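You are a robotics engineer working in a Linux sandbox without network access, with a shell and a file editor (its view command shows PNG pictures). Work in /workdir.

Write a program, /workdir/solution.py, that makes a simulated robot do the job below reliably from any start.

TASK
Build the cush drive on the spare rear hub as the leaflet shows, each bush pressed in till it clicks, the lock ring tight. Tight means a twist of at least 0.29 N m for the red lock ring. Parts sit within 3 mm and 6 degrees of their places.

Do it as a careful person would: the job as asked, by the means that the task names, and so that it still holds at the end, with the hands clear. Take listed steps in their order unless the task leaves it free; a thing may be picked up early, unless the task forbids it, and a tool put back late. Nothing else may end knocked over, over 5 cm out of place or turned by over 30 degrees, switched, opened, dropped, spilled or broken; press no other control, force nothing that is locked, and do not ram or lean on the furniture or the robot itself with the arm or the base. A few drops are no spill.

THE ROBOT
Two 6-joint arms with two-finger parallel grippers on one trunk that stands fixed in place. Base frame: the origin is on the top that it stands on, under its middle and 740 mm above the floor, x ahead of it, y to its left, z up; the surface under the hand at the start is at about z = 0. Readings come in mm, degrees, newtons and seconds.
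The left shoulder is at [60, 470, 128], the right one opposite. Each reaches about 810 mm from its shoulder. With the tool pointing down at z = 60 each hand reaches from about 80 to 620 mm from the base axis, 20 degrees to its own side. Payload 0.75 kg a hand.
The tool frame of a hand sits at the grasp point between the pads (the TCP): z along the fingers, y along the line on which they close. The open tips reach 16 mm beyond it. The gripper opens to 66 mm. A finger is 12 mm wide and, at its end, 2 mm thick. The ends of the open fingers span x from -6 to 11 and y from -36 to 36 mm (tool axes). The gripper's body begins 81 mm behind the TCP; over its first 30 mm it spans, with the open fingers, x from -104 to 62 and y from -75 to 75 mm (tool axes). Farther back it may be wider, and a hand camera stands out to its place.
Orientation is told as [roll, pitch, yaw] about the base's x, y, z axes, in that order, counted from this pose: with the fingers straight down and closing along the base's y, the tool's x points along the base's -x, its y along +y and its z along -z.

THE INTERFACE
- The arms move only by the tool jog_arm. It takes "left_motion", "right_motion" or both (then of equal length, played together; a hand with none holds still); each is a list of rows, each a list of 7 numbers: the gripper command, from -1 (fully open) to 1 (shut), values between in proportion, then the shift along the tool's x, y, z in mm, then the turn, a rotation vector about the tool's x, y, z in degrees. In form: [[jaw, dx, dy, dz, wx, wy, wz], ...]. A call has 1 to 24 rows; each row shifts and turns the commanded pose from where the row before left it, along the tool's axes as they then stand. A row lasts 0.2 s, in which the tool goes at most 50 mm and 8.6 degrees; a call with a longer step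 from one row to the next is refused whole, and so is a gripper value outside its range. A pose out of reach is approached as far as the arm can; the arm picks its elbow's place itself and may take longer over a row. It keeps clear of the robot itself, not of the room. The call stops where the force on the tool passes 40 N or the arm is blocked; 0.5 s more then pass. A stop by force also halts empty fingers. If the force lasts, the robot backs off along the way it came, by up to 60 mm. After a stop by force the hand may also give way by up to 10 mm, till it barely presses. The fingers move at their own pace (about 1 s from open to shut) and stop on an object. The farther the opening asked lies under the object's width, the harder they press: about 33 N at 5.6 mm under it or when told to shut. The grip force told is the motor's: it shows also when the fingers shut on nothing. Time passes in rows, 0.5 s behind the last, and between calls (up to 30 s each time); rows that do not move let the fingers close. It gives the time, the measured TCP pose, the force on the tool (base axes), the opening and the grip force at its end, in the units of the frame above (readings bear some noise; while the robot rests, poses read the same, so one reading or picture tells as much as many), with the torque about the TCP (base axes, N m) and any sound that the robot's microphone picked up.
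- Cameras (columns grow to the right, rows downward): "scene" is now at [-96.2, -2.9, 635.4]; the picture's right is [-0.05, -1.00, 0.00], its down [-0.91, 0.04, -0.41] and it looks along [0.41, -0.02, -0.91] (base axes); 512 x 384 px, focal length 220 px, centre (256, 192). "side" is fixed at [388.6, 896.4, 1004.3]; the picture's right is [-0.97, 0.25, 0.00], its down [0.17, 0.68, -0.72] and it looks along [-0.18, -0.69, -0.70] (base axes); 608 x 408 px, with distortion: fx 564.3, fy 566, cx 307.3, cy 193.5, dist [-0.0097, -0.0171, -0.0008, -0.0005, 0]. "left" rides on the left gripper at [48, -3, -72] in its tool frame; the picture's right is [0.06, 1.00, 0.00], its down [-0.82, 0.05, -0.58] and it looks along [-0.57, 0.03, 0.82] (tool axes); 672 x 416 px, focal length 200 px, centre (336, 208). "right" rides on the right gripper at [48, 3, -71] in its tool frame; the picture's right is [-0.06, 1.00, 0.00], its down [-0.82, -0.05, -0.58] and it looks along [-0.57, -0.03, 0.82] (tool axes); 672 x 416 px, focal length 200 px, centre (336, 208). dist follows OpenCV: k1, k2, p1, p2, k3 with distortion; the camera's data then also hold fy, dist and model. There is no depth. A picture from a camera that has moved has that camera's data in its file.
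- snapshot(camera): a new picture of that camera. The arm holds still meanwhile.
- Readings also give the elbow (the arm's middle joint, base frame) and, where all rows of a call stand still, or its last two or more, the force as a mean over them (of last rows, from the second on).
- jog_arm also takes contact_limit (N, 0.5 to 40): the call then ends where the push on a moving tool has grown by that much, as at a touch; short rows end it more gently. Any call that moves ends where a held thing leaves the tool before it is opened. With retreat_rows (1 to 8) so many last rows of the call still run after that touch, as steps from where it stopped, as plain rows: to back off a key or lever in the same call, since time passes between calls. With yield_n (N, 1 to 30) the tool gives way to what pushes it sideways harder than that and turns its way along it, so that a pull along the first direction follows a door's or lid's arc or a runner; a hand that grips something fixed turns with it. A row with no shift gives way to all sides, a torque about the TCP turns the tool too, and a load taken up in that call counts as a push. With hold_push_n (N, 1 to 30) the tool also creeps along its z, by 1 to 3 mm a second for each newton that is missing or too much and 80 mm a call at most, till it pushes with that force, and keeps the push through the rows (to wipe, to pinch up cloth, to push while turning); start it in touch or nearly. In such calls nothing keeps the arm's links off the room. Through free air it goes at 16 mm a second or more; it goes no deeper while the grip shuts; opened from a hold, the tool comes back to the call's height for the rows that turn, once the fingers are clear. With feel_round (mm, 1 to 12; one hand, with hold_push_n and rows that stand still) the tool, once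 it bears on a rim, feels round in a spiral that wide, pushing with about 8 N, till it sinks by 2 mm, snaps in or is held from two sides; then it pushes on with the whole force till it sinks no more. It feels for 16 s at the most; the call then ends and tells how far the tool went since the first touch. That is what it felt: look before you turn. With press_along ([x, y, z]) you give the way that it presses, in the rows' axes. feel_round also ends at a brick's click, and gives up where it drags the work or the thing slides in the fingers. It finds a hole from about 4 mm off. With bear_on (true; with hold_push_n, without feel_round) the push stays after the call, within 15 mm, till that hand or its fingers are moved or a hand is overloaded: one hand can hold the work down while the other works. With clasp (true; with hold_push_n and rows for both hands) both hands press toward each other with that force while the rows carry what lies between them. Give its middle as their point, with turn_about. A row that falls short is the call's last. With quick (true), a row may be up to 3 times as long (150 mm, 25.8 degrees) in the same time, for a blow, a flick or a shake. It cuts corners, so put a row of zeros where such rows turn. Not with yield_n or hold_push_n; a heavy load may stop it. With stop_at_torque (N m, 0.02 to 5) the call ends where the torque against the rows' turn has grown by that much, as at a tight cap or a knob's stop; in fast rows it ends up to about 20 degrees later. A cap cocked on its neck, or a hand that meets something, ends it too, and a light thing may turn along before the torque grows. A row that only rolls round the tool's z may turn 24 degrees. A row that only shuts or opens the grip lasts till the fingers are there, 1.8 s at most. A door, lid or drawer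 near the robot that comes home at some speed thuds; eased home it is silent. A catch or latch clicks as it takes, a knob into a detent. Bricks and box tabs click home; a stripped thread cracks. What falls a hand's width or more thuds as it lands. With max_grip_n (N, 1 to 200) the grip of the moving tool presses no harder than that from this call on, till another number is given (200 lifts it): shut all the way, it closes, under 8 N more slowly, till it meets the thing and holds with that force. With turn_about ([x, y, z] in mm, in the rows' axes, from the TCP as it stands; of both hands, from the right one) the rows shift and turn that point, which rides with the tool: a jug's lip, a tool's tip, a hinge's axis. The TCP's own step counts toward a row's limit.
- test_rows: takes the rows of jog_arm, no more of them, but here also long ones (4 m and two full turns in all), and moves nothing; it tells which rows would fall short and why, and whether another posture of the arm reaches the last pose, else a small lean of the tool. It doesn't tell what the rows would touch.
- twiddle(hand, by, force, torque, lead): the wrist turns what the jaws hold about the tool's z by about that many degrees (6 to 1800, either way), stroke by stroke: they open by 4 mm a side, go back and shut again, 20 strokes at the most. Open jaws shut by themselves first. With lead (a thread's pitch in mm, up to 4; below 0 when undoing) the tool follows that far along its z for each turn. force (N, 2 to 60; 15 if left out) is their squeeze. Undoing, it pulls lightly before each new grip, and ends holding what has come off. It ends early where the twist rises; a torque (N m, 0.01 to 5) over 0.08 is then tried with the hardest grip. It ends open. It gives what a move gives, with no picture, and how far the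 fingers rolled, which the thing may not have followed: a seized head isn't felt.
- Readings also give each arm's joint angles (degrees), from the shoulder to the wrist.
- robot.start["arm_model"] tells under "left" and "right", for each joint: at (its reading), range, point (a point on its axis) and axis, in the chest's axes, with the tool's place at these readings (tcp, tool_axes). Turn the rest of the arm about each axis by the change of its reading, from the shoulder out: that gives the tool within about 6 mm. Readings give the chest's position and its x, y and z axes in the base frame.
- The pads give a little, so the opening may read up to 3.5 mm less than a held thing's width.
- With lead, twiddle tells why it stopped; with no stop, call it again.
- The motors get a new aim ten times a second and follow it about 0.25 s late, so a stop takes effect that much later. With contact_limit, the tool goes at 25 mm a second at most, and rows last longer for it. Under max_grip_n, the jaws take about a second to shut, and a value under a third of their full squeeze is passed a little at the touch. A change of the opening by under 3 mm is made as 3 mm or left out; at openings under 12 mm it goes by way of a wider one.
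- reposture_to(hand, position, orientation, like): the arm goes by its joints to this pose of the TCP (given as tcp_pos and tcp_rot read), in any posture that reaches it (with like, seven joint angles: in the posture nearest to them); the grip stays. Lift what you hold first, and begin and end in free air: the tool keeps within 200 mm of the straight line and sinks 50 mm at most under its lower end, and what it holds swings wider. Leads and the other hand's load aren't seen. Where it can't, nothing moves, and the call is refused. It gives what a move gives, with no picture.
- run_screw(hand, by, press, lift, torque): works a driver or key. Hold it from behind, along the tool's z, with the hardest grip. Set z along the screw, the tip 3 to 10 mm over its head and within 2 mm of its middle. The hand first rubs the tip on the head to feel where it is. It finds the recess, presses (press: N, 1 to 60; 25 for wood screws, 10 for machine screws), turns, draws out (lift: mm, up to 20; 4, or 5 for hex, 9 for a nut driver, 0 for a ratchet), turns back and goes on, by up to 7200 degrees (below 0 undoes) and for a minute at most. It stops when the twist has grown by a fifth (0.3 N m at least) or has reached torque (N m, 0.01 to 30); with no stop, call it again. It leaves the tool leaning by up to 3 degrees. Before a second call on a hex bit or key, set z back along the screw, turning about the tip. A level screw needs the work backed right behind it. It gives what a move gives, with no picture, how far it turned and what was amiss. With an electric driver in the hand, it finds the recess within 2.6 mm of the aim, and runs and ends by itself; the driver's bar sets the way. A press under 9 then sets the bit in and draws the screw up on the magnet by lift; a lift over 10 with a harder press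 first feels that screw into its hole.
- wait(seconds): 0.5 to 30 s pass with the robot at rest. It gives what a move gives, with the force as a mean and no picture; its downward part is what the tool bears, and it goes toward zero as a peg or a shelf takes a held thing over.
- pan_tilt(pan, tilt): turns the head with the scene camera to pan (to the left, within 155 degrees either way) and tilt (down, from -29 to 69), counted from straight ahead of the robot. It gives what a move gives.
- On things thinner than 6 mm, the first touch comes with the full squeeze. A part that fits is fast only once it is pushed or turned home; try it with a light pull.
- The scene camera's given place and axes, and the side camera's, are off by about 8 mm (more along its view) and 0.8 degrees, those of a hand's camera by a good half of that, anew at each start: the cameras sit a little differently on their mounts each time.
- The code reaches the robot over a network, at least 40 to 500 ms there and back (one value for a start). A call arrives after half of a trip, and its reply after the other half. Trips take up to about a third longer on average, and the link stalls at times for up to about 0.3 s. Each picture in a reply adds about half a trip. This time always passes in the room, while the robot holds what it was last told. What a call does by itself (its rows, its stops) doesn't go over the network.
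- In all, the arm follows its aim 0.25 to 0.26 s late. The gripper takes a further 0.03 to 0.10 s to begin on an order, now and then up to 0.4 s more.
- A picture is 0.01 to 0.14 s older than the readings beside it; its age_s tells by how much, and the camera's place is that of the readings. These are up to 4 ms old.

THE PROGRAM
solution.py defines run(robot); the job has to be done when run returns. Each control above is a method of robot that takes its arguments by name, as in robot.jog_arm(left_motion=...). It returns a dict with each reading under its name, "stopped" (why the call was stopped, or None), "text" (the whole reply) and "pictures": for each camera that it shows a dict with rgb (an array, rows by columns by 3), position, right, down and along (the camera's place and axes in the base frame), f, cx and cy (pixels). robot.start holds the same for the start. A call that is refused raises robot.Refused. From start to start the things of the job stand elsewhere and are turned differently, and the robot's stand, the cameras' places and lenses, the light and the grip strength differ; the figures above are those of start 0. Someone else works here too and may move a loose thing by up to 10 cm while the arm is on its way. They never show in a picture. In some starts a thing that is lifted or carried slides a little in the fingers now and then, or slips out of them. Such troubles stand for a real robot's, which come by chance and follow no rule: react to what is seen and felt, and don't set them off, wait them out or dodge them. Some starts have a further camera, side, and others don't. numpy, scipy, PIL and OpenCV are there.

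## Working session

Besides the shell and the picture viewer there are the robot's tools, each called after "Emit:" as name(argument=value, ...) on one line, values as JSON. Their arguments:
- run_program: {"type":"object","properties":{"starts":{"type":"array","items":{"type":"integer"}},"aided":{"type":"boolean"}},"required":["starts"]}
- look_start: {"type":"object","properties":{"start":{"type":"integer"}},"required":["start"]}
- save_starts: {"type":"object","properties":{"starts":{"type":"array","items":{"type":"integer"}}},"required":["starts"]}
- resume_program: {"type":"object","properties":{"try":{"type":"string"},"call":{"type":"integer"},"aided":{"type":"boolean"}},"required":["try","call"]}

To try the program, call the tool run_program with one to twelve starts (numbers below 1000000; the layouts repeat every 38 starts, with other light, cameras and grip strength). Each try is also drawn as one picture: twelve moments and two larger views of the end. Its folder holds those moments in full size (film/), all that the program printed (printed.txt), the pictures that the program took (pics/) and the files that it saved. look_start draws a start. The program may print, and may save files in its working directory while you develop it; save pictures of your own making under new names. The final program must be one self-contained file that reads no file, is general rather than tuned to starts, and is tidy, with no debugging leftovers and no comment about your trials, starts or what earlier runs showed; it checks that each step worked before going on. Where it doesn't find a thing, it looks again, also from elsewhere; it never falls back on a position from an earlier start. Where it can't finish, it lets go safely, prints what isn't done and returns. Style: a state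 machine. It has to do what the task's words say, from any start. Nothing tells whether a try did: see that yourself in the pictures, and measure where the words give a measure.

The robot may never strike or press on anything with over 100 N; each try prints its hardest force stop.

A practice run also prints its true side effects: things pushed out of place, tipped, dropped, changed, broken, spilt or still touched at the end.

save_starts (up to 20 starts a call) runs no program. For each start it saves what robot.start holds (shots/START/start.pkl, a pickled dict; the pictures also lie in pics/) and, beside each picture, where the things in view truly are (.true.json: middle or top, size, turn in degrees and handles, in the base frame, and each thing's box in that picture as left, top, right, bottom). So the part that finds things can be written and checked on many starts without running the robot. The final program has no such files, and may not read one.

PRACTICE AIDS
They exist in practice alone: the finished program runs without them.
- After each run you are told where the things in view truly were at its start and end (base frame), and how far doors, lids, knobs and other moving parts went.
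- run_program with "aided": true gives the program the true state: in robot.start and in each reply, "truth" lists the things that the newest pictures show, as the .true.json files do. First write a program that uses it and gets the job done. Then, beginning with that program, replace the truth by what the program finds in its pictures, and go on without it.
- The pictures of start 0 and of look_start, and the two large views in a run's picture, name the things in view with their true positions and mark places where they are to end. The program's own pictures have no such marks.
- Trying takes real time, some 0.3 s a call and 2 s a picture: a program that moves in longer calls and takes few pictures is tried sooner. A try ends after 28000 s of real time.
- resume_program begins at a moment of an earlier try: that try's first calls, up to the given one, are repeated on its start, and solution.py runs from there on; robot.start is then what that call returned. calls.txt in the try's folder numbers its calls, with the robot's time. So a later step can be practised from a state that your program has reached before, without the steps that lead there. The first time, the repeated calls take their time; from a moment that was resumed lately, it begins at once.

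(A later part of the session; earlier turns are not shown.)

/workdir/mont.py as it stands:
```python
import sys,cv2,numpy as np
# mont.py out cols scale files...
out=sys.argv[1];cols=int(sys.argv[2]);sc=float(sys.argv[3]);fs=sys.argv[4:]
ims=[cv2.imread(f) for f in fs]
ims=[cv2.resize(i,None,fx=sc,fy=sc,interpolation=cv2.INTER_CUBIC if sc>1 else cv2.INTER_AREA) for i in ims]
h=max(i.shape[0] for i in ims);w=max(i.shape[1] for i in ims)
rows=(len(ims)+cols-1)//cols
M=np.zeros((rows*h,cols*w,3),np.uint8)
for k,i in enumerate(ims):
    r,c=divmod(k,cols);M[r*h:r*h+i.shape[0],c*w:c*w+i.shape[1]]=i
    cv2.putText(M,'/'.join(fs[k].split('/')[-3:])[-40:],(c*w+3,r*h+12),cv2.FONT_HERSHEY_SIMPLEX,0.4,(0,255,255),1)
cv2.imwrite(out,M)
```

Emit:
run_program(starts=[130,131,132,133,134,135,136,137,138,139,140,141])

```text
start 130: the program ran to its end; ended at 648 s after 508 calls; force stops 0; side effects: none; picture: runs/059_start130/film.png
truly, at the start (base frame, mm): blue inner spacer middle [373.0, 196.0, 6.0], turned 32.0 degrees; five-pin drive flange middle [355.0, 308.0, 24.0], turned -90.0 degrees; quick-change sprocket middle [336.0, -188.0, 23.0], turned -99.0 degrees; black axle collar middle [134.0, -252.0, 10.0], turned -35.0 degrees; orange cush bush middle [455.0, 286.0, 14.0], turned -31.0 degrees; orange cush bush middle [148.0, 91.0, 14.0], turned -169.0 degrees; orange cush bush middle [232.0, 298.0, 14.0], turned 156.0 degrees; orange cush bush middle [420.0, 16.0, 14.0], turned 87.0 degrees; orange cush bush middle [166.0, 227.0, 14.0], turned 168.0 degrees; red lock ring middle [176.0, -62.0, 7.0], turned -20.0 degrees; awning hub grease tin middle [477.0, -447.0, 34.0], turned -97.0 degrees; steel drip pan middle [423.0, -436.0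, 10.0], turned -97.0 degrees; awning contact spray can middle [597.0, -456.0, 107.0], turned -97.0 degrees; steel drip pan middle [534.0, 518.0, 10.0], turned -97.0 degrees; black sprocket rest middle [336.0, -188.0, 10.0], turned -109.0 degrees
truly, at the end (base frame, mm): blue inner spacer middle [285.0, 63.0, 84.0], turned 75.0 degrees; five-pin drive flange middle [289.0, 63.0, 97.0], turned -97.0 degrees; quick-change sprocket middle [285.0, 64.0, 101.0], turned 119.0 degrees; black axle collar middle [286.0, 63.0, 130.0], turned -43.0 degrees; orange cush bush middle [304.0, 105.0, 76.0], turned -122.0 degrees; orange cush bush middle [331.0, 58.0, 76.0], turned 106.0 degrees; orange cush bush middle [251.0, 95.0, 76.0], turned 146.0 degrees; orange cush bush middle [294.0, 18.0, 76.0], turned 94.0 degrees; orange cush bush middle [245.0, 41.0, 76.0], turned -118.0 degrees; red lock ring middle [285.0, 63.0, 111.0], turned -142.0 degrees; steel drip pan middle [423.0, -436.0, 10.0], turned -97.0 degrees; awning hub grease tin middle [477.0, -447.0, 34.0], turned -97.0 degrees; black sprocket rest middle [336.0, -188.0, 10.0], turned -109.0 degrees; awning contact spray can middle [597.0, -456.0, 107.0], turned -97.0 degrees; steel drip pan middle [534.0, 518.0, 10.0], turned -97.0 degrees
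The cush drive is built.

start 131: the program ran to its end; ended at 728 s after 520 calls; force stops 0; side effects: none; picture: runs/059_start131/film.png
truly, at the start (base frame, mm): blue inner spacer middle [462.0, 2.0, 6.0], turned 106.0 degrees; five-pin drive flange middle [393.0, 220.0, 24.0], turned -179.0 degrees; quick-change sprocket middle [396.0, -235.0, 23.0], turned -84.0 degrees; black axle collar middle [253.0, -226.0, 10.0], turned -24.0 degrees; orange cush bush middle [145.0, -82.0, 14.0], turned -39.0 degrees; orange cush bush middle [122.0, 80.0, 14.0], turned -133.0 degrees; orange cush bush middle [290.0, 211.0, 14.0], turned -114.0 degrees; orange cush bush middle [192.0, 122.0, 14.0], turned 88.0 degrees; orange cush bush middle [166.0, 205.0, 14.0], turned 147.0 degrees; red lock ring middle [45.0, -157.0, 7.0], turned 31.0 degrees; black sprocket rest middle [396.0, -235.0, 10.0], turned -94.0 degrees; steel drip pan middle [440.0, 438.0, 10.0], turned -85.0 degrees; cush drive leaflet middle [639.0, -10.0, 133.0], turned -82.0 degrees
truly, at the end (base frame, mm): blue inner spacer middle [291.0, -59.0, 84.0], turned 89.0 degrees; five-pin drive flange middle [287.0, -61.0, 97.0], turned 131.0 degrees; quick-change sprocket middle [290.0, -59.0, 101.0], turned -85.0 degrees; black axle collar middle [291.0, -58.0, 130.0], turned -35.0 degrees; orange cush bush middle [309.0, -101.0, 76.0], turned -14.0 degrees; orange cush bush middle [336.0, -54.0, 76.0], turned -47.0 degrees; orange cush bush middle [301.0, -14.0, 76.0], turned -137.0 degrees; orange cush bush middle [256.0, -89.0, 76.0], turned -127.0 degrees; orange cush bush middle [251.0, -35.0, 76.0], turned 171.0 degrees; red lock ring middle [291.0, -58.0,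 111.0], turned 13.0 degrees; steel drip pan middle [440.0, 438.0, 10.0], turned -85.0 degrees; black sprocket rest middle [397.0, -235.0, 10.0], turned -94.0 degrees; steel drip pan middle [530.0, -518.0, 10.0], turned -85.0 degrees; awning chain lube can middle [614.0, 454.0, 107.0], turned -85.0 degrees; awning hub grease tin middle [585.0, -518.0, 34.0], turned -85.0 degrees
The cush drive is built.

start 132: the program ran to its end; ended at 997 s after 617 calls; force stops 0; side effects: none; picture: runs/059_start132/film.png
truly, at the start (base frame, mm): blue inner spacer middle [173.0, 196.0, 6.0], turned -122.0 degrees; five-pin drive flange middle [393.0, 183.0, 24.0], turned 116.0 degrees; quick-change sprocket middle [365.0, -348.0, 23.0], turned -77.0 degrees; black axle collar middle [101.0, -137.0, 10.0], turned 61.0 degrees; orange cush bush middle [262.0, 39.0, 14.0], turned -103.0 degrees; orange cush bush middle [194.0, 269.0, 14.0], turned -92.0 degrees; orange cush bush middle [247.0, 183.0, 14.0], turned -90.0 degrees; orange cush bush middle [193.0, 55.0, 14.0], turned -71.0 degrees; orange cush bush middle [384.0, 45.0, 14.0], turned -10.0 degrees; red lock ring middle [443.0, -78.0, 7.0], turned 39.0 degrees; black sprocket rest middle [365.0, -348.0, 10.0], turned -87.0 degrees; steel drip pan middle [489.0, 381.0, 10.0], turned -92.0 degrees; cush drive leaflet middle [625.0, -112.0, 133.0], turned -95.0 degrees; awning chain lube can middle [664.0, 374.0, 107.0], turned -92.0 degrees
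truly, at the end (base frame, mm): blue inner spacer middle [276.0, -91.0, 84.0], turned -131.0 degrees; five-pin drive flange middle [272.0, -89.0, 97.0], turned 51.0 degrees; quick-change sprocket middle [276.0, -91.0, 101.0], turned -94.0 degrees; black axle collar middle [276.0, -91.0, 130.0], turned 79.0 degrees; orange cush bush middle [322.0, -93.0, 76.0], turned 20.0 degrees; orange cush bush middle [240.0, -63.0, 76.0], turned -120.0 degrees; orange cush bush middle [292.0, -48.0, 76.0], turned -129.0 degrees; orange cush bush middle [238.0, -117.0, 76.0], turned -106.0 degrees; orange cush bush middle [288.0, -136.0, 76.0], turned 8.0 degrees; red lock ring middle [276.0, -91.0, 111.0], turned -87.0 degrees; black sprocket rest middle [365.0, -348.0, 10.0], turned -87.0 degrees; steel drip pan middle [489.0, 381.0, 10.0], turned -92.0 degrees; steel drip pan middle [452.0, -578.0, 10.0], turned -92.0 degrees; awning hub grease tin middle [507.0, -586.0, 34.0], turned -92.0 degrees; awning contact spray can middle [627.0, -585.0, 107.0], turned -92.0 degrees; awning chain lube can middle [664.0, 374.0, 107.0], turned -92.0 degrees
The cush drive is built.

start 133: the program ran to its end; ended at 1008 s after 642 calls; force stops 0; side effects: none; picture: runs/059_start133/film.png
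truly, at the start (base frame, mm): blue inner spacer middle [396.0, 284.0, 6.0], turned 78.0 degrees; five-pin drive flange middle [339.0, 183.0, 24.0], turned -21.0 degrees; quick-change sprocket middle [277.0, -214.0, 23.0], turned -92.0 degrees; black axle collar middle [115.0, -118.0, 10.0], turned -73.0 degrees; orange cush bush middle [419.0, 61.0, 14.0], turned -123.0 degrees; orange cush bush middle [124.0, -8.0, 14.0], turned 70.0 degrees; orange cush bush middle [166.0, 93.0, 14.0], turned -74.0 degrees; orange cush bush middle [208.0, 313.0, 14.0], turned -150.0 degrees; orange cush bush middle [219.0, 108.0, 14.0], turned 92.0 degrees; red lock ring middle [420.0, -72.0, 7.0], turned -110.0 degrees; black sprocket rest middle [277.0, -214.0, 10.0], turned -102.0 degrees; cush drive leaflet middle [589.0, -56.0, 133.0], turned -98.0 degrees; steel drip pan middle [503.0, 434.0, 10.0], turned -95.0 degrees
truly, at the end (base frame, mm): blue inner spacer middle [270.0, -29.0, 84.0], turned 18.0 degrees; five-pin drive flange middle [272.0, -25.0, 97.0], turned -23.0 degrees; quick-change sprocket middle [270.0, -29.0, 101.0], turned 48.0 degrees; black axle collar middle [270.0, -29.0, 130.0], turned -57.0 degrees; orange cush bush middle [316.0, -33.0, 76.0], turned 108.0 degrees; orange cush bush middle [281.0, -74.0, 76.0], turned 112.0 degrees; orange cush bush middle [231.0, -53.0, 76.0], turned 1.0 degrees; orange cush bush middle [235.0, 1.0, 76.0], turned -153.0 degrees; orange cush bush middle [288.0, 13.0, 76.0], turned 105.0 degrees; red lock ring middle [270.0, -29.0, 111.0], turned 133.0 degrees; steel drip pan middle [426.0, -523.0, 10.0], turned -95.0 degrees; black sprocket rest middle [277.0, -214.0, 10.0], turned -102.0 degrees; awning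 hub grease tin middle [480.0, -533.0, 34.0], turned -95.0 degrees; steel drip pan middle [503.0, 434.0, 10.0], turned -95.0 degrees; awning contact spray can middle [600.0, -537.0, 107.0], turned -95.0 degrees; awning chain lube can middle [677.0, 420.0, 107.0], turned -95.0 degrees
The cush drive is built.

start 134: the program ran to its end; ended at 6277 s after 4664 calls; force stops 0; side effects: none; picture: runs/059_start134/film.png
truly, at the start (base frame, mm): blue inner spacer middle [44.0, 224.0, 6.0], turned -7.0 degrees; five-pin drive flange middle [374.0, 326.0, 24.0], turned -154.0 degrees; quick-change sprocket middle [374.0, -154.0, 23.0], turned -91.0 degrees; black axle collar middle [152.0, -223.0, 10.0], turned -160.0 degrees; orange cush bush middle [256.0, 222.0, 14.0], turned -14.0 degrees; orange cush bush middle [390.0, 185.0, 14.0], turned -126.0 degrees; orange cush bush middle [167.0, 33.0, 14.0], turned 72.0 degrees; orange cush bush middle [435.0, 70.0, 14.0], turned 40.0 degrees; orange cush bush middle [186.0, 241.0, 14.0], turned -147.0 degrees; red lock ring middle [111.0, -97.0, 7.0], turned -130.0 degrees; awning hub grease tin middle [502.0, -443.0, 34.0], turned -94.0 degrees; steel drip pan middle [447.0, -434.0, 10.0], turned -94.0 degrees; awning contact spray can middle [622.0, -447.0, 107.0], turned -94.0 degrees; steel drip pan middle [515.0, 523.0, 10.0], turned -94.0 degrees
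truly, at the end (base frame, mm): blue inner spacer middle [286.0, 58.0, 84.0], turned 79.0 degrees; five-pin drive flange middle [206.0, 19.0, 59.0], turned 119.0 degrees; quick-change sprocket middle [288.0, 65.0, 96.0], turned -25.0 degrees; black axle collar middle [152.0, -223.0, 10.0], turned -160.0 degrees; orange cush bush middle [304.0, 101.0, 76.0], turned -72.0 degrees; orange cush bush middle [248.0, 34.0, 76.0], turned -64.0 degrees; orange cush bush middle [298.0, 14.0, 76.0], turned -22.0 degrees; orange cush bush middle [333.0, 55.0, 76.0], turned -91.0 degrees; orange cush bush middle [251.0, 88.0, 76.0], turned -139.0 degrees; red lock ring middle [299.0, 51.0, 106.0], turned 119.0 degrees; steel drip pan middle [447.0, -434.0, 10.0], turned -94.0 degrees; awning hub grease tin middle [502.0, -443.0, 34.0], turned -94.0 degrees; steel drip pan middle [515.0, 523.0, 10.0], turned -94.0 degrees; awning contact spray can middle [622.0, -447.0, 107.0], turned -94.0 degrees; black sprocket rest middle [374.0, -154.0, 10.0], turned -101.0 degrees; awning chain lube can middle [690.0, 511.0, 107.0], turned -94.0 degrees
Stopped: the step 'tighten' keeps failing. Not done: black collar, tightening the lock ring.

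start 135: the program ran to its end; ended at 792 s after 522 calls; force stops 0; side effects: none; picture: runs/059_start135/film.png
truly, at the start (base frame, mm): blue inner spacer middle [3.0, 170.0, 6.0], turned 130.0 degrees; five-pin drive flange middle [367.0, 270.0, 24.0], turned 14.0 degrees; quick-change sprocket middle [361.0, -145.0, 23.0], turned -101.0 degrees; black axle collar middle [83.0, -193.0, 10.0], turned 20.0 degrees; orange cush bush middle [72.0, 340.0, 14.0], turned 177.0 degrees; orange cush bush middle [79.0, 19.0, 14.0], turned -147.0 degrees; orange cush bush middle [275.0, 171.0, 14.0], turned -178.0 degrees; orange cush bush middle [152.0, 174.0, 14.0], turned 112.0 degrees; orange cush bush middle [380.0, 74.0, 14.0], turned -135.0 degrees; red lock ring middle [182.0, -137.0, 7.0], turned 73.0 degrees; steel drip pan middle [474.0, -421.0, 10.0], turned -86.0 degrees; awning hub grease tin middle [530.0, -423.0, 34.0], turned -86.0 degrees; steel drip pan middle [413.0, 537.0, 10.0], turned -86.0 degrees; awning contact spray can middle [649.0, -410.0, 107.0], turned -86.0 degrees; awning chain lube can middle [587.0, 548.0, 107.0], turned -86.0 degrees
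truly, at the end (base frame, mm): blue inner spacer middle [249.0, 45.0, 84.0], turned -166.0 degrees; five-pin drive flange middle [250.0, 49.0, 97.0], turned -15.0 degrees; quick-change sprocket middle [249.0, 45.0, 101.0], turned 129.0 degrees; black axle collar middle [249.0, 45.0, 130.0], turned -4.0 degrees; orange cush bush middle [260.0, 90.0, 76.0], turned 158.0 degrees; orange cush bush middle [266.0, 2.0, 76.0], turned -47.0 degrees; orange cush bush middle [214.0, 16.0, 76.0], turned -81.0 degrees; orange cush bush middle [210.0, 70.0, 76.0], turned 152.0 degrees; orange cush bush middle [295.0, 48.0, 76.0], turned 87.0 degrees; red lock ring middle [249.0, 45.0, 111.0], turned 55.0 degrees; steel drip pan middle [413.0, 537.0, 10.0], turned -86.0 degrees; steel drip pan middle [474.0, -421.0, 10.0], turned -86.0 degrees; awning hub grease tin middle [530.0, -423.0, 34.0], turned -86.0 degrees; awning chain lube can middle [587.0, 548.0, 107.0], turned -86.0 degrees; black sprocket rest middle [361.0, -145.0, 10.0], turned -111.0 degrees; awning contact spray can middle [649.0, -410.0, 107.0], turned -86.0 degrees
The cush drive is built.

start 136: the program ran to its end; ended at 667 s after 541 calls; force stops 0; side effects: none; picture: runs/059_start136/film.png
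truly, at the start (base frame, mm): blue inner spacer middle [127.0, 228.0, 6.0], turned 93.0 degrees; five-pin drive flange middle [423.0, 142.0, 24.0], turned 179.0 degrees; quick-change sprocket middle [347.0, -218.0, 23.0], turned -77.0 degrees; black axle collar middle [40.0, -166.0, 10.0], turned -158.0 degrees; orange cush bush middle [310.0, 144.0, 14.0], turned 11.0 degrees; orange cush bush middle [338.0, 304.0, 14.0], turned 36.0 degrees; orange cush bush middle [424.0, 255.0, 14.0], turned 119.0 degrees; orange cush bush middle [123.0, 57.0, 14.0], turned -70.0 degrees; orange cush bush middle [443.0, -32.0, 14.0], turned 141.0 degrees; red lock ring middle [132.0, -158.0, 7.0], turned 50.0 degrees; black sprocket rest middle [347.0, -218.0, 10.0], turned -87.0 degrees; cush drive leaflet middle [613.0, -33.0, 133.0], turned -88.0 degrees; steel drip pan middle [483.0, 488.0, 10.0], turned -92.0 degrees
truly, at the end (base frame, mm): blue inner spacer middle [273.0, 13.0, 84.0], turned 94.0 degrees; five-pin drive flange middle [269.0, 11.0, 97.0], turned 124.0 degrees; quick-change sprocket middle [273.0, 13.0, 101.0], turned 123.0 degrees; black axle collar middle [273.0, 13.0, 130.0], turned 49.0 degrees; orange cush bush middle [235.0, -12.0, 76.0], turned 104.0 degrees; orange cush bush middle [237.0, 42.0, 76.0], turned 14.0 degrees; orange cush bush middle [289.0, 57.0, 76.0], turned 86.0 degrees; orange cush bush middle [286.0, -30.0, 76.0], turned -63.0 degrees; orange cush bush middle [319.0, 12.0, 76.0], turned 49.0 degrees; red lock ring middle [273.0, 14.0, 111.0], turned 11.0 degrees; steel drip pan middle [453.0, -472.0, 10.0], turned -92.0 degrees; awning hub grease tin middle [508.0, -479.0, 34.0], turned -92.0 degrees; black sprocket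 rest middle [347.0, -218.0, 10.0], turned -87.0 degrees; steel drip pan middle [483.0, 488.0, 10.0], turned -92.0 degrees; awning contact spray can middle [628.0, -477.0, 107.0], turned -92.0 degrees; awning chain lube can middle [658.0, 482.0, 107.0], turned -92.0 degrees
The cush drive is built.

start 137: the program ran to its end; ended at 702 s after 527 calls; force stops 0; side effects: none; picture: runs/059_start137/film.png
truly, at the start (base frame, mm): blue inner spacer middle [351.0, 113.0, 6.0], turned 149.0 degrees; five-pin drive flange middle [390.0, 230.0, 24.0], turned 0.0 degrees; quick-change sprocket middle [278.0, -293.0, 23.0], turned -84.0 degrees; black axle collar middle [323.0, -135.0, 10.0], turned 170.0 degrees; orange cush bush middle [244.0, 210.0, 14.0], turned 134.0 degrees; orange cush bush middle [98.0, -43.0, 14.0], turned -151.0 degrees; orange cush bush middle [263.0, 309.0, 14.0], turned -90.0 degrees; orange cush bush middle [131.0, 174.0, 14.0], turned -107.0 degrees; orange cush bush middle [181.0, 145.0, 14.0], turned 169.0 degrees; red lock ring middle [95.0, 58.0, 7.0], turned -63.0 degrees; awning hub grease tin middle [475.0, -510.0, 34.0], turned -91.0 degrees; steel drip pan middle [420.0, -503.0, 10.0], turned -91.0 degrees; black sprocket rest middle [278.0, -293.0, 10.0], turned -94.0 degrees; awning contact spray can middle [595.0, -508.0, 107.0], turned -91.0 degrees; steel drip pan middle [443.0, 456.0, 10.0], turned -91.0 degrees; cush drive leaflet middle [524.0, -103.0, 133.0], turned -94.0 degrees
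truly, at the end (base frame, mm): blue inner spacer middle [237.0, -19.0, 84.0], turned 140.0 degrees; five-pin drive flange middle [233.0, -16.0, 97.0], turned 52.0 degrees; quick-change sprocket middle [237.0, -19.0, 101.0], turned -164.0 degrees; black axle collar middle [237.0, -19.0, 130.0], turned 124.0 degrees; orange cush bush middle [252.0, 25.0, 76.0], turned 105.0 degrees; orange cush bush middle [250.0, -63.0, 76.0], turned -2.0 degrees; orange cush bush middle [200.0, 9.0, 76.0], turned -104.0 degrees; orange cush bush middle [199.0, -45.0, 76.0], turned -6.0 degrees; orange cush bush middle [283.0, -20.0, 76.0], turned 80.0 degrees; red lock ring middle [237.0, -19.0, 111.0], turned -133.0 degrees; black sprocket rest middle [278.0, -293.0, 10.0], turned -94.0 degrees; steel drip pan middle [420.0, -503.0, 10.0], turned -91.0 degrees; steel drip pan middle [443.0, 456.0, 10.0], turned -91.0 degrees; awning hub grease tin middle [475.0, -510.0, 34.0], turned -91.0 degrees; awning contact spray can middle [595.0, -508.0, 107.0], turned -91.0 degrees; awning chain lube can middle [618.0, 452.0, 107.0], turned -91.0 degrees
The cush drive is built.

start 138: the program ran to its end; ended at 777 s after 611 calls; force stops 0; side effects: none; picture: runs/059_start138/film.png
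truly, at the start (base frame, mm): blue inner spacer middle [323.0, 353.0, 6.0], turned 27.0 degrees; five-pin drive flange middle [379.0, 153.0, 24.0], turned 116.0 degrees; quick-change sprocket middle [354.0, -251.0, 23.0], turned -90.0 degrees; black axle collar middle [440.0, -24.0, 10.0], turned 146.0 degrees; orange cush bush middle [158.0, 11.0, 14.0], turned 116.0 degrees; orange cush bush middle [230.0, 144.0, 14.0], turned 137.0 degrees; orange cush bush middle [66.0, 111.0, 14.0], turned 143.0 degrees; orange cush bush middle [94.0, 51.0, 14.0], turned -37.0 degrees; orange cush bush middle [110.0, 164.0, 14.0], turned 68.0 degrees; red lock ring middle [94.0, -73.0, 7.0], turned -46.0 degrees; black sprocket rest middle [354.0, -251.0, 10.0], turned -100.0 degrees; cush drive leaflet middle [613.0, 71.0, 133.0], turned -93.0 degrees; steel drip pan middle [489.0, 461.0, 10.0], turned -94.0 degrees
truly, at the end (base frame, mm): blue inner spacer middle [261.0, -5.0, 84.0], turned 51.0 degrees; five-pin drive flange middle [265.0, -5.0, 97.0], turned -95.0 degrees; quick-change sprocket middle [261.0, -4.0, 101.0], turned -166.0 degrees; black axle collar middle [261.0, -4.0, 130.0], turned 94.0 degrees; orange cush bush middle [307.0, -8.0, 76.0], turned 158.0 degrees; orange cush bush middle [278.0, 38.0, 76.0], turned 104.0 degrees; orange cush bush middle [222.0, -29.0, 76.0], turned -105.0 degrees; orange cush bush middle [272.0, -49.0, 76.0], turned -22.0 degrees; orange cush bush middle [226.0, 25.0, 76.0], turned 104.0 degrees; red lock ring middle [261.0, -4.0, 111.0], turned 0.0 degrees; steel drip pan middle [422.0, -497.0, 10.0], turned -94.0 degrees; black sprocket rest middle [354.0, -251.0, 10.0], turned -100.0 degrees; awning hub grease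 tin middle [477.0, -506.0, 34.0], turned -94.0 degrees; steel drip pan middle [489.0, 461.0, 10.0], turned -94.0 degrees; awning contact spray can middle [597.0, -509.0, 107.0], turned -94.0 degrees; awning chain lube can middle [663.0, 449.0, 107.0], turned -94.0 degrees
The cush drive is built.

start 139: the program ran to its end; ended at 819 s after 569 calls; force stops 0; side effects: none; picture: runs/059_start139/film.png
truly, at the start (base frame, mm): blue inner spacer middle [392.0, -35.0, 6.0], turned 69.0 degrees; five-pin drive flange middle [365.0, 198.0, 24.0], turned -96.0 degrees; quick-change sprocket middle [338.0, -204.0, 23.0], turned -82.0 degrees; black axle collar middle [182.0, -136.0, 10.0], turned -58.0 degrees; orange cush bush middle [85.0, 66.0, 14.0], turned -128.0 degrees; orange cush bush middle [252.0, 191.0, 14.0], turned 131.0 degrees; orange cush bush middle [306.0, 320.0, 14.0], turned -156.0 degrees; orange cush bush middle [46.0, 146.0, 14.0], turned -36.0 degrees; orange cush bush middle [105.0, 206.0, 14.0], turned 44.0 degrees; red lock ring middle [16.0, -110.0, 7.0], turned 163.0 degrees; black sprocket rest middle [338.0, -204.0, 10.0], turned -92.0 degrees; cush drive leaflet middle [592.0, -37.0, 133.0], turned -91.0 degrees; steel drip pan middle [438.0, 463.0, 10.0], turned -91.0 degrees
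truly, at the end (base frame, mm): blue inner spacer middle [233.0, -13.0, 84.0], turned 24.0 degrees; five-pin drive flange middle [228.0, -16.0, 97.0], turned 124.0 degrees; quick-change sprocket middle [232.0, -13.0, 101.0], turned -20.0 degrees; black axle collar middle [232.0, -13.0, 130.0], turned -60.0 degrees; orange cush bush middle [245.0, -57.0, 76.0], turned -112.0 degrees; orange cush bush middle [194.0, -39.0, 76.0], turned -166.0 degrees; orange cush bush middle [195.0, 15.0, 76.0], turned -169.0 degrees; orange cush bush middle [278.0, -14.0, 76.0], turned -128.0 degrees; orange cush bush middle [247.0, 30.0, 76.0], turned 22.0 degrees; red lock ring middle [232.0, -13.0, 111.0], turned -87.0 degrees; steel drip pan middle [417.0, -497.0, 10.0], turned -91.0 degrees; awning hub grease tin middle [471.0, -503.0, 34.0], turned -91.0 degrees; steel drip pan middle [438.0, 463.0, 10.0], turned -91.0 degrees; black sprocket rest middle [338.0, -203.0, 10.0], turned -92.0 degrees; awning contact spray can middle [592.0, -501.0, 107.0], turned -91.0 degrees; awning chain lube can middle [613.0, 459.0, 107.0], turned -91.0 degrees
The cush drive is built.

start 140: the program ran to its end; ended at 746 s after 533 calls; force stops 0; side effects: none; picture: runs/059_start140/film.png
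truly, at the start (base frame, mm): blue inner spacer middle [157.0, 99.0, 6.0], turned -3.0 degrees; five-pin drive flange middle [356.0, 245.0, 24.0], turned 96.0 degrees; quick-change sprocket middle [397.0, -159.0, 23.0], turned -77.0 degrees; black axle collar middle [107.0, -60.0, 10.0], turned -56.0 degrees; orange cush bush middle [248.0, 275.0, 14.0], turned 66.0 degrees; orange cush bush middle [406.0, 118.0, 14.0], turned 11.0 degrees; orange cush bush middle [175.0, 170.0, 14.0], turned 91.0 degrees; orange cush bush middle [357.0, 373.0, 14.0], turned 63.0 degrees; orange cush bush middle [156.0, 226.0, 14.0], turned 178.0 degrees; red lock ring middle [486.0, 83.0, 7.0], turned -169.0 degrees; steel drip pan middle [527.0, -405.0, 10.0], turned -84.0 degrees; awning hub grease tin middle [582.0, -404.0, 34.0], turned -84.0 degrees; steel drip pan middle [422.0, 549.0, 10.0], turned -84.0 degrees
truly, at the end (base frame, mm): blue inner spacer middle [281.0, 51.0, 84.0], turned 102.0 degrees; five-pin drive flange middle [277.0, 53.0, 97.0], turned 60.0 degrees; quick-change sprocket middle [281.0, 51.0, 101.0], turned -156.0 degrees; black axle collar middle [281.0, 51.0, 130.0], turned -46.0 degrees; orange cush bush middle [290.0, 96.0, 76.0], turned 28.0 degrees; orange cush bush middle [300.0, 9.0, 76.0], turned 3.0 degrees; orange cush bush middle [247.0, 20.0, 76.0], turned -167.0 degrees; orange cush bush middle [241.0, 74.0, 76.0], turned 110.0 degrees; orange cush bush middle [326.0, 56.0, 76.0], turned 89.0 degrees; red lock ring middle [281.0, 51.0, 111.0], turned -111.0 degrees; steel drip pan middle [422.0, 549.0, 10.0], turned -84.0 degrees; steel drip pan middle [527.0, -405.0, 10.0], turned -84.0 degrees; awning chain lube can middle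 [596.0, 568.0, 107.0], turned -84.0 degrees; black sprocket rest middle [397.0, -159.0, 10.0], turned -87.0 degrees; awning hub grease tin middle [582.0, -404.0, 34.0], turned -84.0 degrees
The cush drive is built.

start 141: the program ran to its end; ended at 804 s after 578 calls; force stops 0; side effects: none; picture: runs/059_start141/film.png
truly, at the start (base frame, mm): blue inner spacer middle [147.0, 330.0, 6.0], turned 75.0 degrees; five-pin drive flange middle [312.0, 235.0, 24.0], turned 179.0 degrees; quick-change sprocket middle [400.0, -237.0, 23.0], turned -70.0 degrees; black axle collar middle [42.0, -189.0, 10.0], turned -129.0 degrees; orange cush bush middle [186.0, 263.0, 14.0], turned 116.0 degrees; orange cush bush middle [423.0, 76.0, 14.0], turned 163.0 degrees; orange cush bush middle [149.0, 91.0, 14.0], turned 84.0 degrees; orange cush bush middle [231.0, -135.0, 14.0], turned -80.0 degrees; orange cush bush middle [450.0, -31.0, 14.0], turned -73.0 degrees; red lock ring middle [414.0, -110.0, 7.0], turned 41.0 degrees; cush drive leaflet middle [618.0, 112.0, 133.0], turned -87.0 degrees; steel drip pan middle [528.0, -448.0, 10.0], turned -84.0 degrees; black sprocket rest middle [400.0, -237.0, 10.0], turned -80.0 degrees; awning hub grease tin middle [583.0, -447.0, 34.0], turned -84.0 degrees; steel drip pan middle [430.0, 507.0, 10.0], turned -84.0 degrees
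truly, at the end (base frame, mm): blue inner spacer middle [285.0, 10.0, 84.0], turned 64.0 degrees; five-pin drive flange middle [281.0, 12.0, 97.0], turned 59.0 degrees; quick-change sprocket middle [285.0, 10.0, 101.0], turned -156.0 degrees; black axle collar middle [285.0, 10.0, 130.0], turned 74.0 degrees; orange cush bush middle [245.0, 33.0, 76.0], turned 124.0 degrees; orange cush bush middle [331.0, 15.0, 76.0], turned 44.0 degrees; orange cush bush middle [295.0, 55.0, 76.0], turned 70.0 degrees; orange cush bush middle [251.0, -21.0, 76.0], turned -100.0 degrees; orange cush bush middle [304.0, -32.0, 76.0], turned -39.0 degrees; red lock ring middle [285.0, 10.0, 111.0], turned -19.0 degrees; steel drip pan middle [430.0, 507.0, 10.0], turned -84.0 degrees; black sprocket rest middle [400.0, -237.0, 10.0], turned -80.0 degrees; steel drip pan middle [528.0, -448.0, 10.0], turned -84.0 degrees; awning hub grease tin middle [583.0, -447.0, 34.0], turned -84.0 degrees; awning chain lube can middle [605.0, 525.0, 107.0], turned -84.0 degrees; awning contact spray can middle [702.0, -430.0, 107.0], turned -84.0 degrees
The cush drive is built.
```

```bash
cd /workdir; ls runs/059_start134/pics | grep png | sort -n | awk -F_ '$1>300 && $1<900' | tr '\n' ' '; for d in runs/059_*; do echo "$d: $(ls $d/pics | grep scene.png | tr '\n' ' ')"; done
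```

```text
302_right.png 317_right.png 325_left.png 330_left.png 337_left.png 342_left.png 354_left.png 359_left.png 366_left.png 374_left.png 379_left.png 396_left.png 404_right.png 411_right.png 419_right.png 424_right.png 441_right.png 450_left.png 456_left.png 462_left.png 467_left.png 472_left.png 477_left.png 483_left.png 488_left.png 493_left.png 498_left.png 504_left.png 509_left.png 514_left.png 521_left.png 527_left.png 532_left.png 538_left.png 543_left.png 549_scene.png 554_left.png 562_right.png 570_left.png 579_right.png 587_left.png 595_right.png 604_left.png 612_right.png 620_left.png 628_right.png 637_left.png 645_right.png 653_left.png 658_left.png 665_left.png 671_scene.png 676_left.png 684_right.png 692_left.png 700_right.png 709_left.png 717_right.png 725_left.png 733_right.png 742_left.png 750_right.png 758_left.png 766_right.png 775_left.png 780_left.png 785_left.png 790_scene.png 795_left.png 803_right.png 811_left.png 819_right.png 828_left.png 836_right.png 844_left.png 852_right.png 860_left.png 868_right.png 877_left.png 885_right.png 892_right.png 898_right.png runs/059_start130: 000_scene.png 005_scene.png 
runs/059_start131: 000_scene.png 006_scene.png 
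runs/059_start132: 000_scene.png 006_scene.png 
runs/059_start133: 000_scene.png 006_scene.png 100_scene.png 
runs/059_start134: 000_scene.png 005_scene.png 1027_scene.png 1144_scene.png 1263_scene.png 1382_scene.png 1500_scene.png 1619_scene.png 1736_scene.png 1851_scene.png 1970_scene.png 2088_scene.png 2205_scene.png 2323_scene.png 2442_scene.png 2558_scene.png 2656_scene.png 2773_scene.png 549_scene.png 671_scene.png 790_scene.png 909_scene.png 
runs/059_start135: 000_scene.png 006_scene.png 
runs/059_start136: 000_scene.png 006_scene.png 
runs/059_start137: 000_scene.png 006_scene.png 
runs/059_start138: 000_scene.png 006_scene.png 
runs/059_start139: 000_scene.png 006_scene.png 
runs/059_start140: 000_scene.png 006_scene.png 100_scene.png 
runs/059_start141: 000_scene.png 006_scene.png 
```

View /workdir/runs/059_start134/film.png

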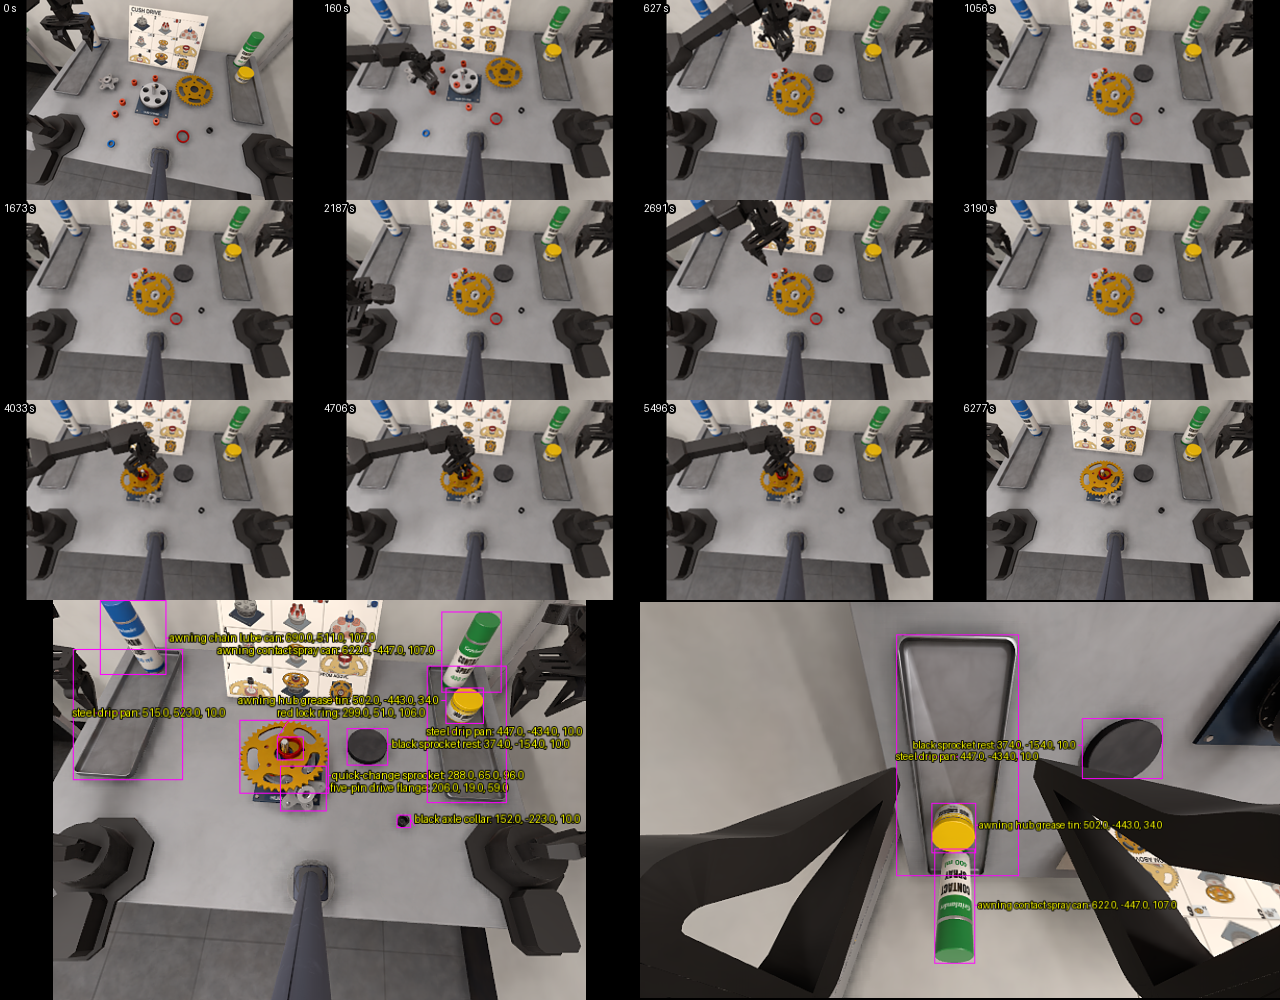

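```bash
cd /workdir; A=runs/059_start134/pics; python3 mont.py pics/m134.png 3 0.75 $A/354_left.png $A/359_left.png $A/366_left.png $A/374_left.png $A/379_left.png $A/396_left.png $A/404_right.png $A/411_right.png $A/419_right.png $A/424_right.png $A/441_right.png $A/450_left.png; sed -n '335,425p' runs/059_start134/calls.txt | awk '{printf "%s:%s:%s ",$1,$2,substr($4,1,4)}'
```

```text
335:412.9:snap 336:414.6:jog_ 337:417.1:jog_ 338:417.9:jog_ 339:419.0:wait 340:419.0:snap 341:419.9:jog_ 342:420.7:jog_ 343:421.6:jog_ 344:422.4:jog_ 345:423.6:jog_ 346:424.5:jog_ 347:425.3:jog_ 348:426.2:jog_ 349:427.0:jog_ 350:428.0:jog_ 351:428.9:jog_ 352:430.1:jog_ 353:431.1:jog_ 354:431.9:jog_ 355:432.9:wait 356:433.0:snap 357:434.0:jog_ 358:437.4:jog_ 359:438.1:jog_ 360:438.9:jog_ 361:441.7:jog_ 362:443.2:jog_ 363:444.3:wait 364:444.3:snap 365:445.7:jog_ 366:447.1:jog_ 367:448.0:jog_ 368:448.8:jog_ 369:449.5:jog_ 370:450.6:wait 371:450.6:snap 372:451.4:jog_ 373:452.2:jog_ 374:453.2:jog_ 375:454.5:jog_ 376:455.5:jog_ 377:456.5:wait 378:456.6:snap 379:458.1:jog_ 380:462.4:jog_ 381:463.2:jog_ 382:464.2:wait 383:464.3:snap 384:465.2:jog_ 385:465.9:jog_ 386:466.9:jog_ 387:467.9:jog_ 388:468.8:jog_ 389:469.8:jog_ 390:470.6:jog_ 391:471.7:jog_ 392:472.9:jog_ 393:475.8:jog_ 394:476.8:jog_ 395:477.9:jog_ 396:478.9:jog_ 397:479.7:jog_ 398:480.7:wait 399:480.8:snap 400:482.0:jog_ 401:487.3:jog_ 402:488.9:jog_ 403:489.7:jog_ 404:490.4:jog_ 405:493.8:jog_ 406:494.6:jog_ 407:495.6:wait 408:495.6:snap 409:496.5:jog_ 410:502.1:jog_ 411:503.9:jog_ 412:504.6:jog_ 413:505.7:wait 414:505.8:snap 415:506.6:jog_ 416:510.1:jog_ 417:511.0:jog_ 418:512.0:wait 419:512.1:snap 420:512.9:jog_ 421:513.9:jog_ 422:514.7:jog_ 423:515.8:wait 424:515.8:snap 425:518.7:jog_ 
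```

View /workdir/pics/m134.png

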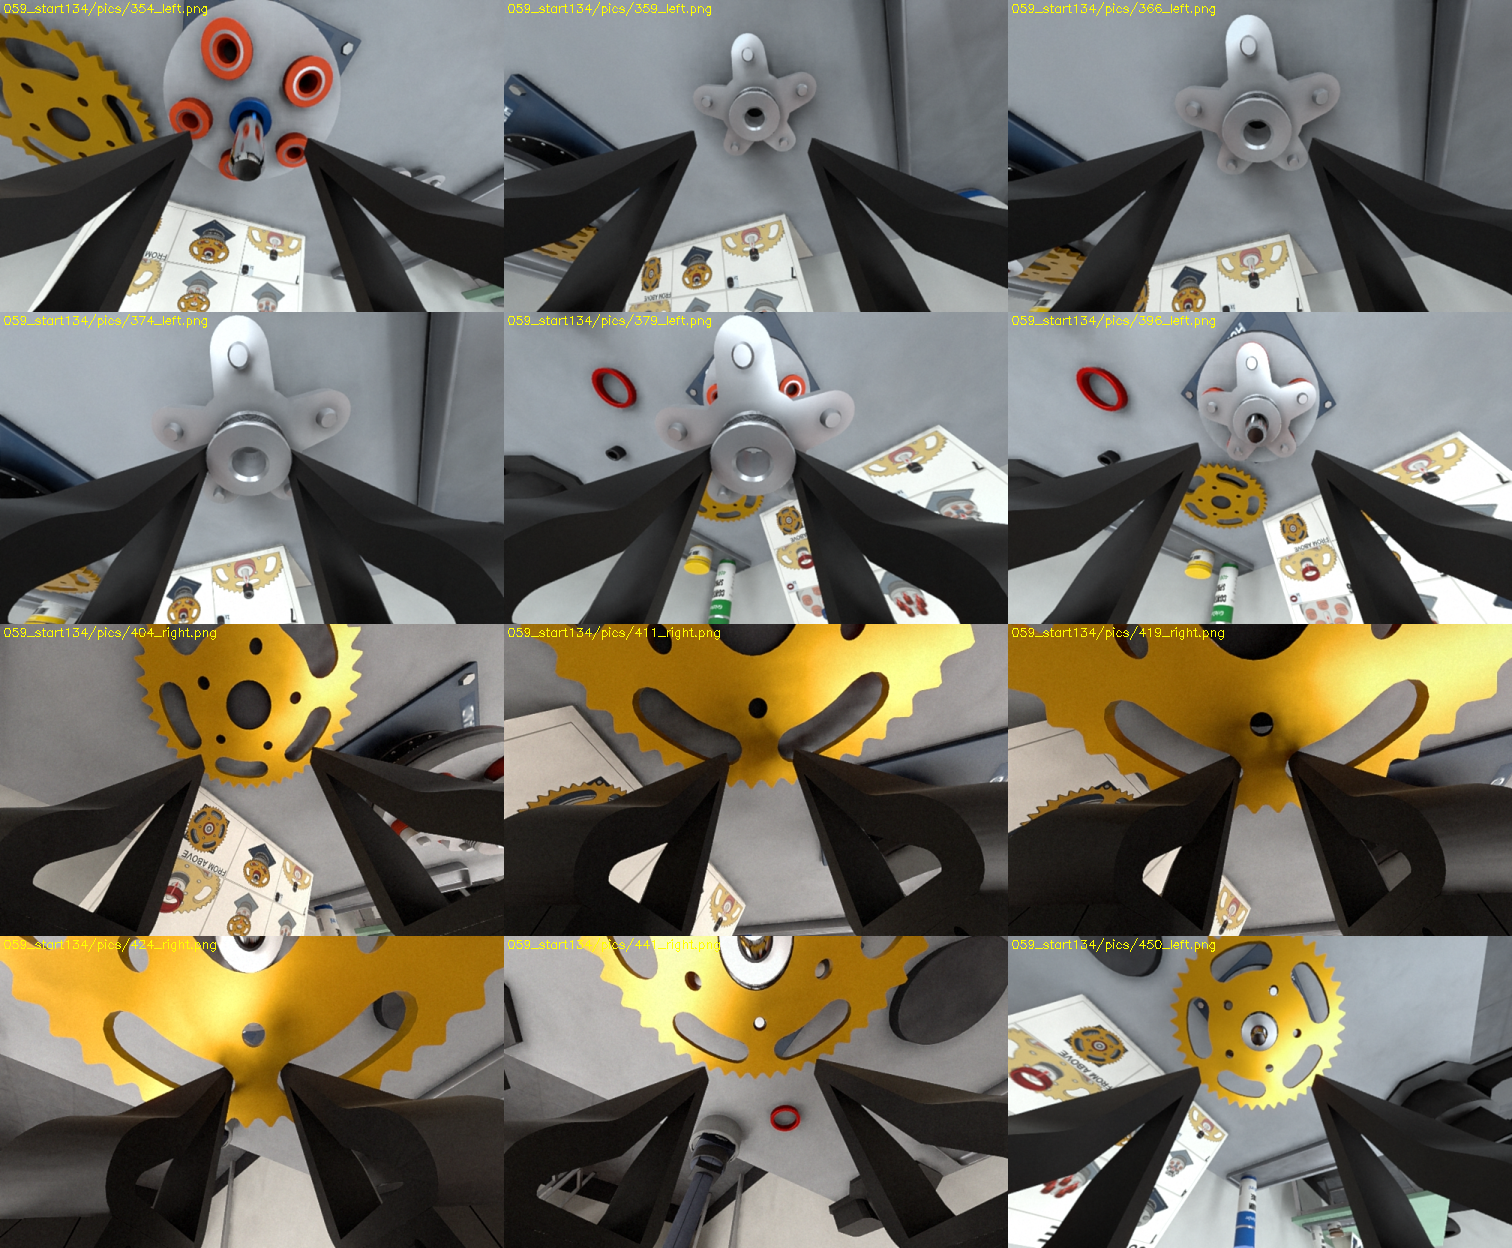

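```bash
cd /workdir; A=runs/059_start134/pics; python3 mont.py pics/m134b.png 4 0.56 $A/456_left.png $A/462_left.png $A/467_left.png $A/472_left.png $A/477_left.png $A/483_left.png $A/488_left.png $A/493_left.png $A/498_left.png $A/504_left.png $A/509_left.png $A/514_left.png $A/521_left.png $A/527_left.png $A/532_left.png $A/538_left.png $A/543_left.png $A/549_scene.png $A/554_left.png $A/562_right.png; sed -n '425,560p' runs/059_start134/calls.txt | awk '{printf "%s:%s%s ",$1,$2,($4=="snapshot")?"*":""}'; cat dev/res.py | head -40
```

```text
425:518.7 426:519.4 427:521.0 428:522.0 429:522.1* 430:524.0 431:527.7 432:528.5 433:529.5 434:529.6* 435:532.3 436:535.9 437:537.7 438:538.7 439:538.8* 440:540.5 441:544.2 442:545.0 443:546.0 444:546.0* 445:549.0 446:552.6 447:554.1 448:555.2 449:555.2* 450:557.0 451:557.8 452:558.5 453:559.6 454:559.6* 455:562.7 456:563.4 457:565.0 458:566.0 459:566.1* 460:567.9 461:571.4 462:572.2 463:573.2 464:573.3* 465:576.4 466:580.0 467:581.5 468:582.6 469:582.6* 470:584.7 471:587.7 472:588.6 473:589.4 474:590.2 475:591.2 476:591.3* 477:592.5 478:595.5 479:596.4 480:597.5 481:597.5* 482:599.3 483:602.9 484:603.6 485:604.7 486:604.7* 487:607.4 488:612.8 489:614.5 490:615.3 491:616.4 492:616.4* 493:618.9 494:622.5 495:623.2 496:624.3 497:624.4* 498:627.0 499:630.3 500:631.1 501:632.1 502:632.2* 503:633.3 504:636.4 505:637.4 506:638.4 507:638.5* 508:639.7 509:642.9 510:643.7 511:644.5 512:648.4 513:649.4 514:650.4 515:650.5* 516:651.9 517:655.9 518:656.6 519:657.4 520:660.2 521:661.2 522:662.3 523:662.3* 524:663.5 525:666.3 526:667.1 527:667.9 528:671.2 529:672.2 530:673.2 531:673.3* 532:674.8 533:678.0 534:678.8 535:679.5 536:682.1 537:683.1 538:684.1 539:684.2* 540:685.4 541:687.9 542:688.7 543:689.4 544:693.2 545:694.2 546:695.2 547:695.3*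 548:696.5 549:700.2 550:701.0 551:701.8 552:703.3 553:704.3 554:705.3 555:705.4* 556:706.5 557:708.1 558:708.9 559:709.6 560:711.8 CASES=[('036_start9',233,'examine'),('039_start3',118,'examine'),('036_start15',253,'choose'),('036_start13',306,'examine'),('036_start14',155,'examine')]
_choose=Job.choose
def choose(self):
    self.n0=getattr(self,'n0',min(k[1] for k in self.visits if k[1]>=max(k[1] for k in self.visits if k[0]!='choose')))
    return self.finish if len(self.built)>self.n0 else _choose(self)
Job.choose=choose
def run(robot):
    now=robot.start.get('clock') or robot.wait(seconds=.5)['clock']
    c=min(CASES,key=lambda c:abs(float([l for l in open('/workdir/runs/%s/calls.txt'%c[0]) if l.startswith('%d '%c[1])][0].split()[1])-now))
    print(c);go(robot,restore=c)
```

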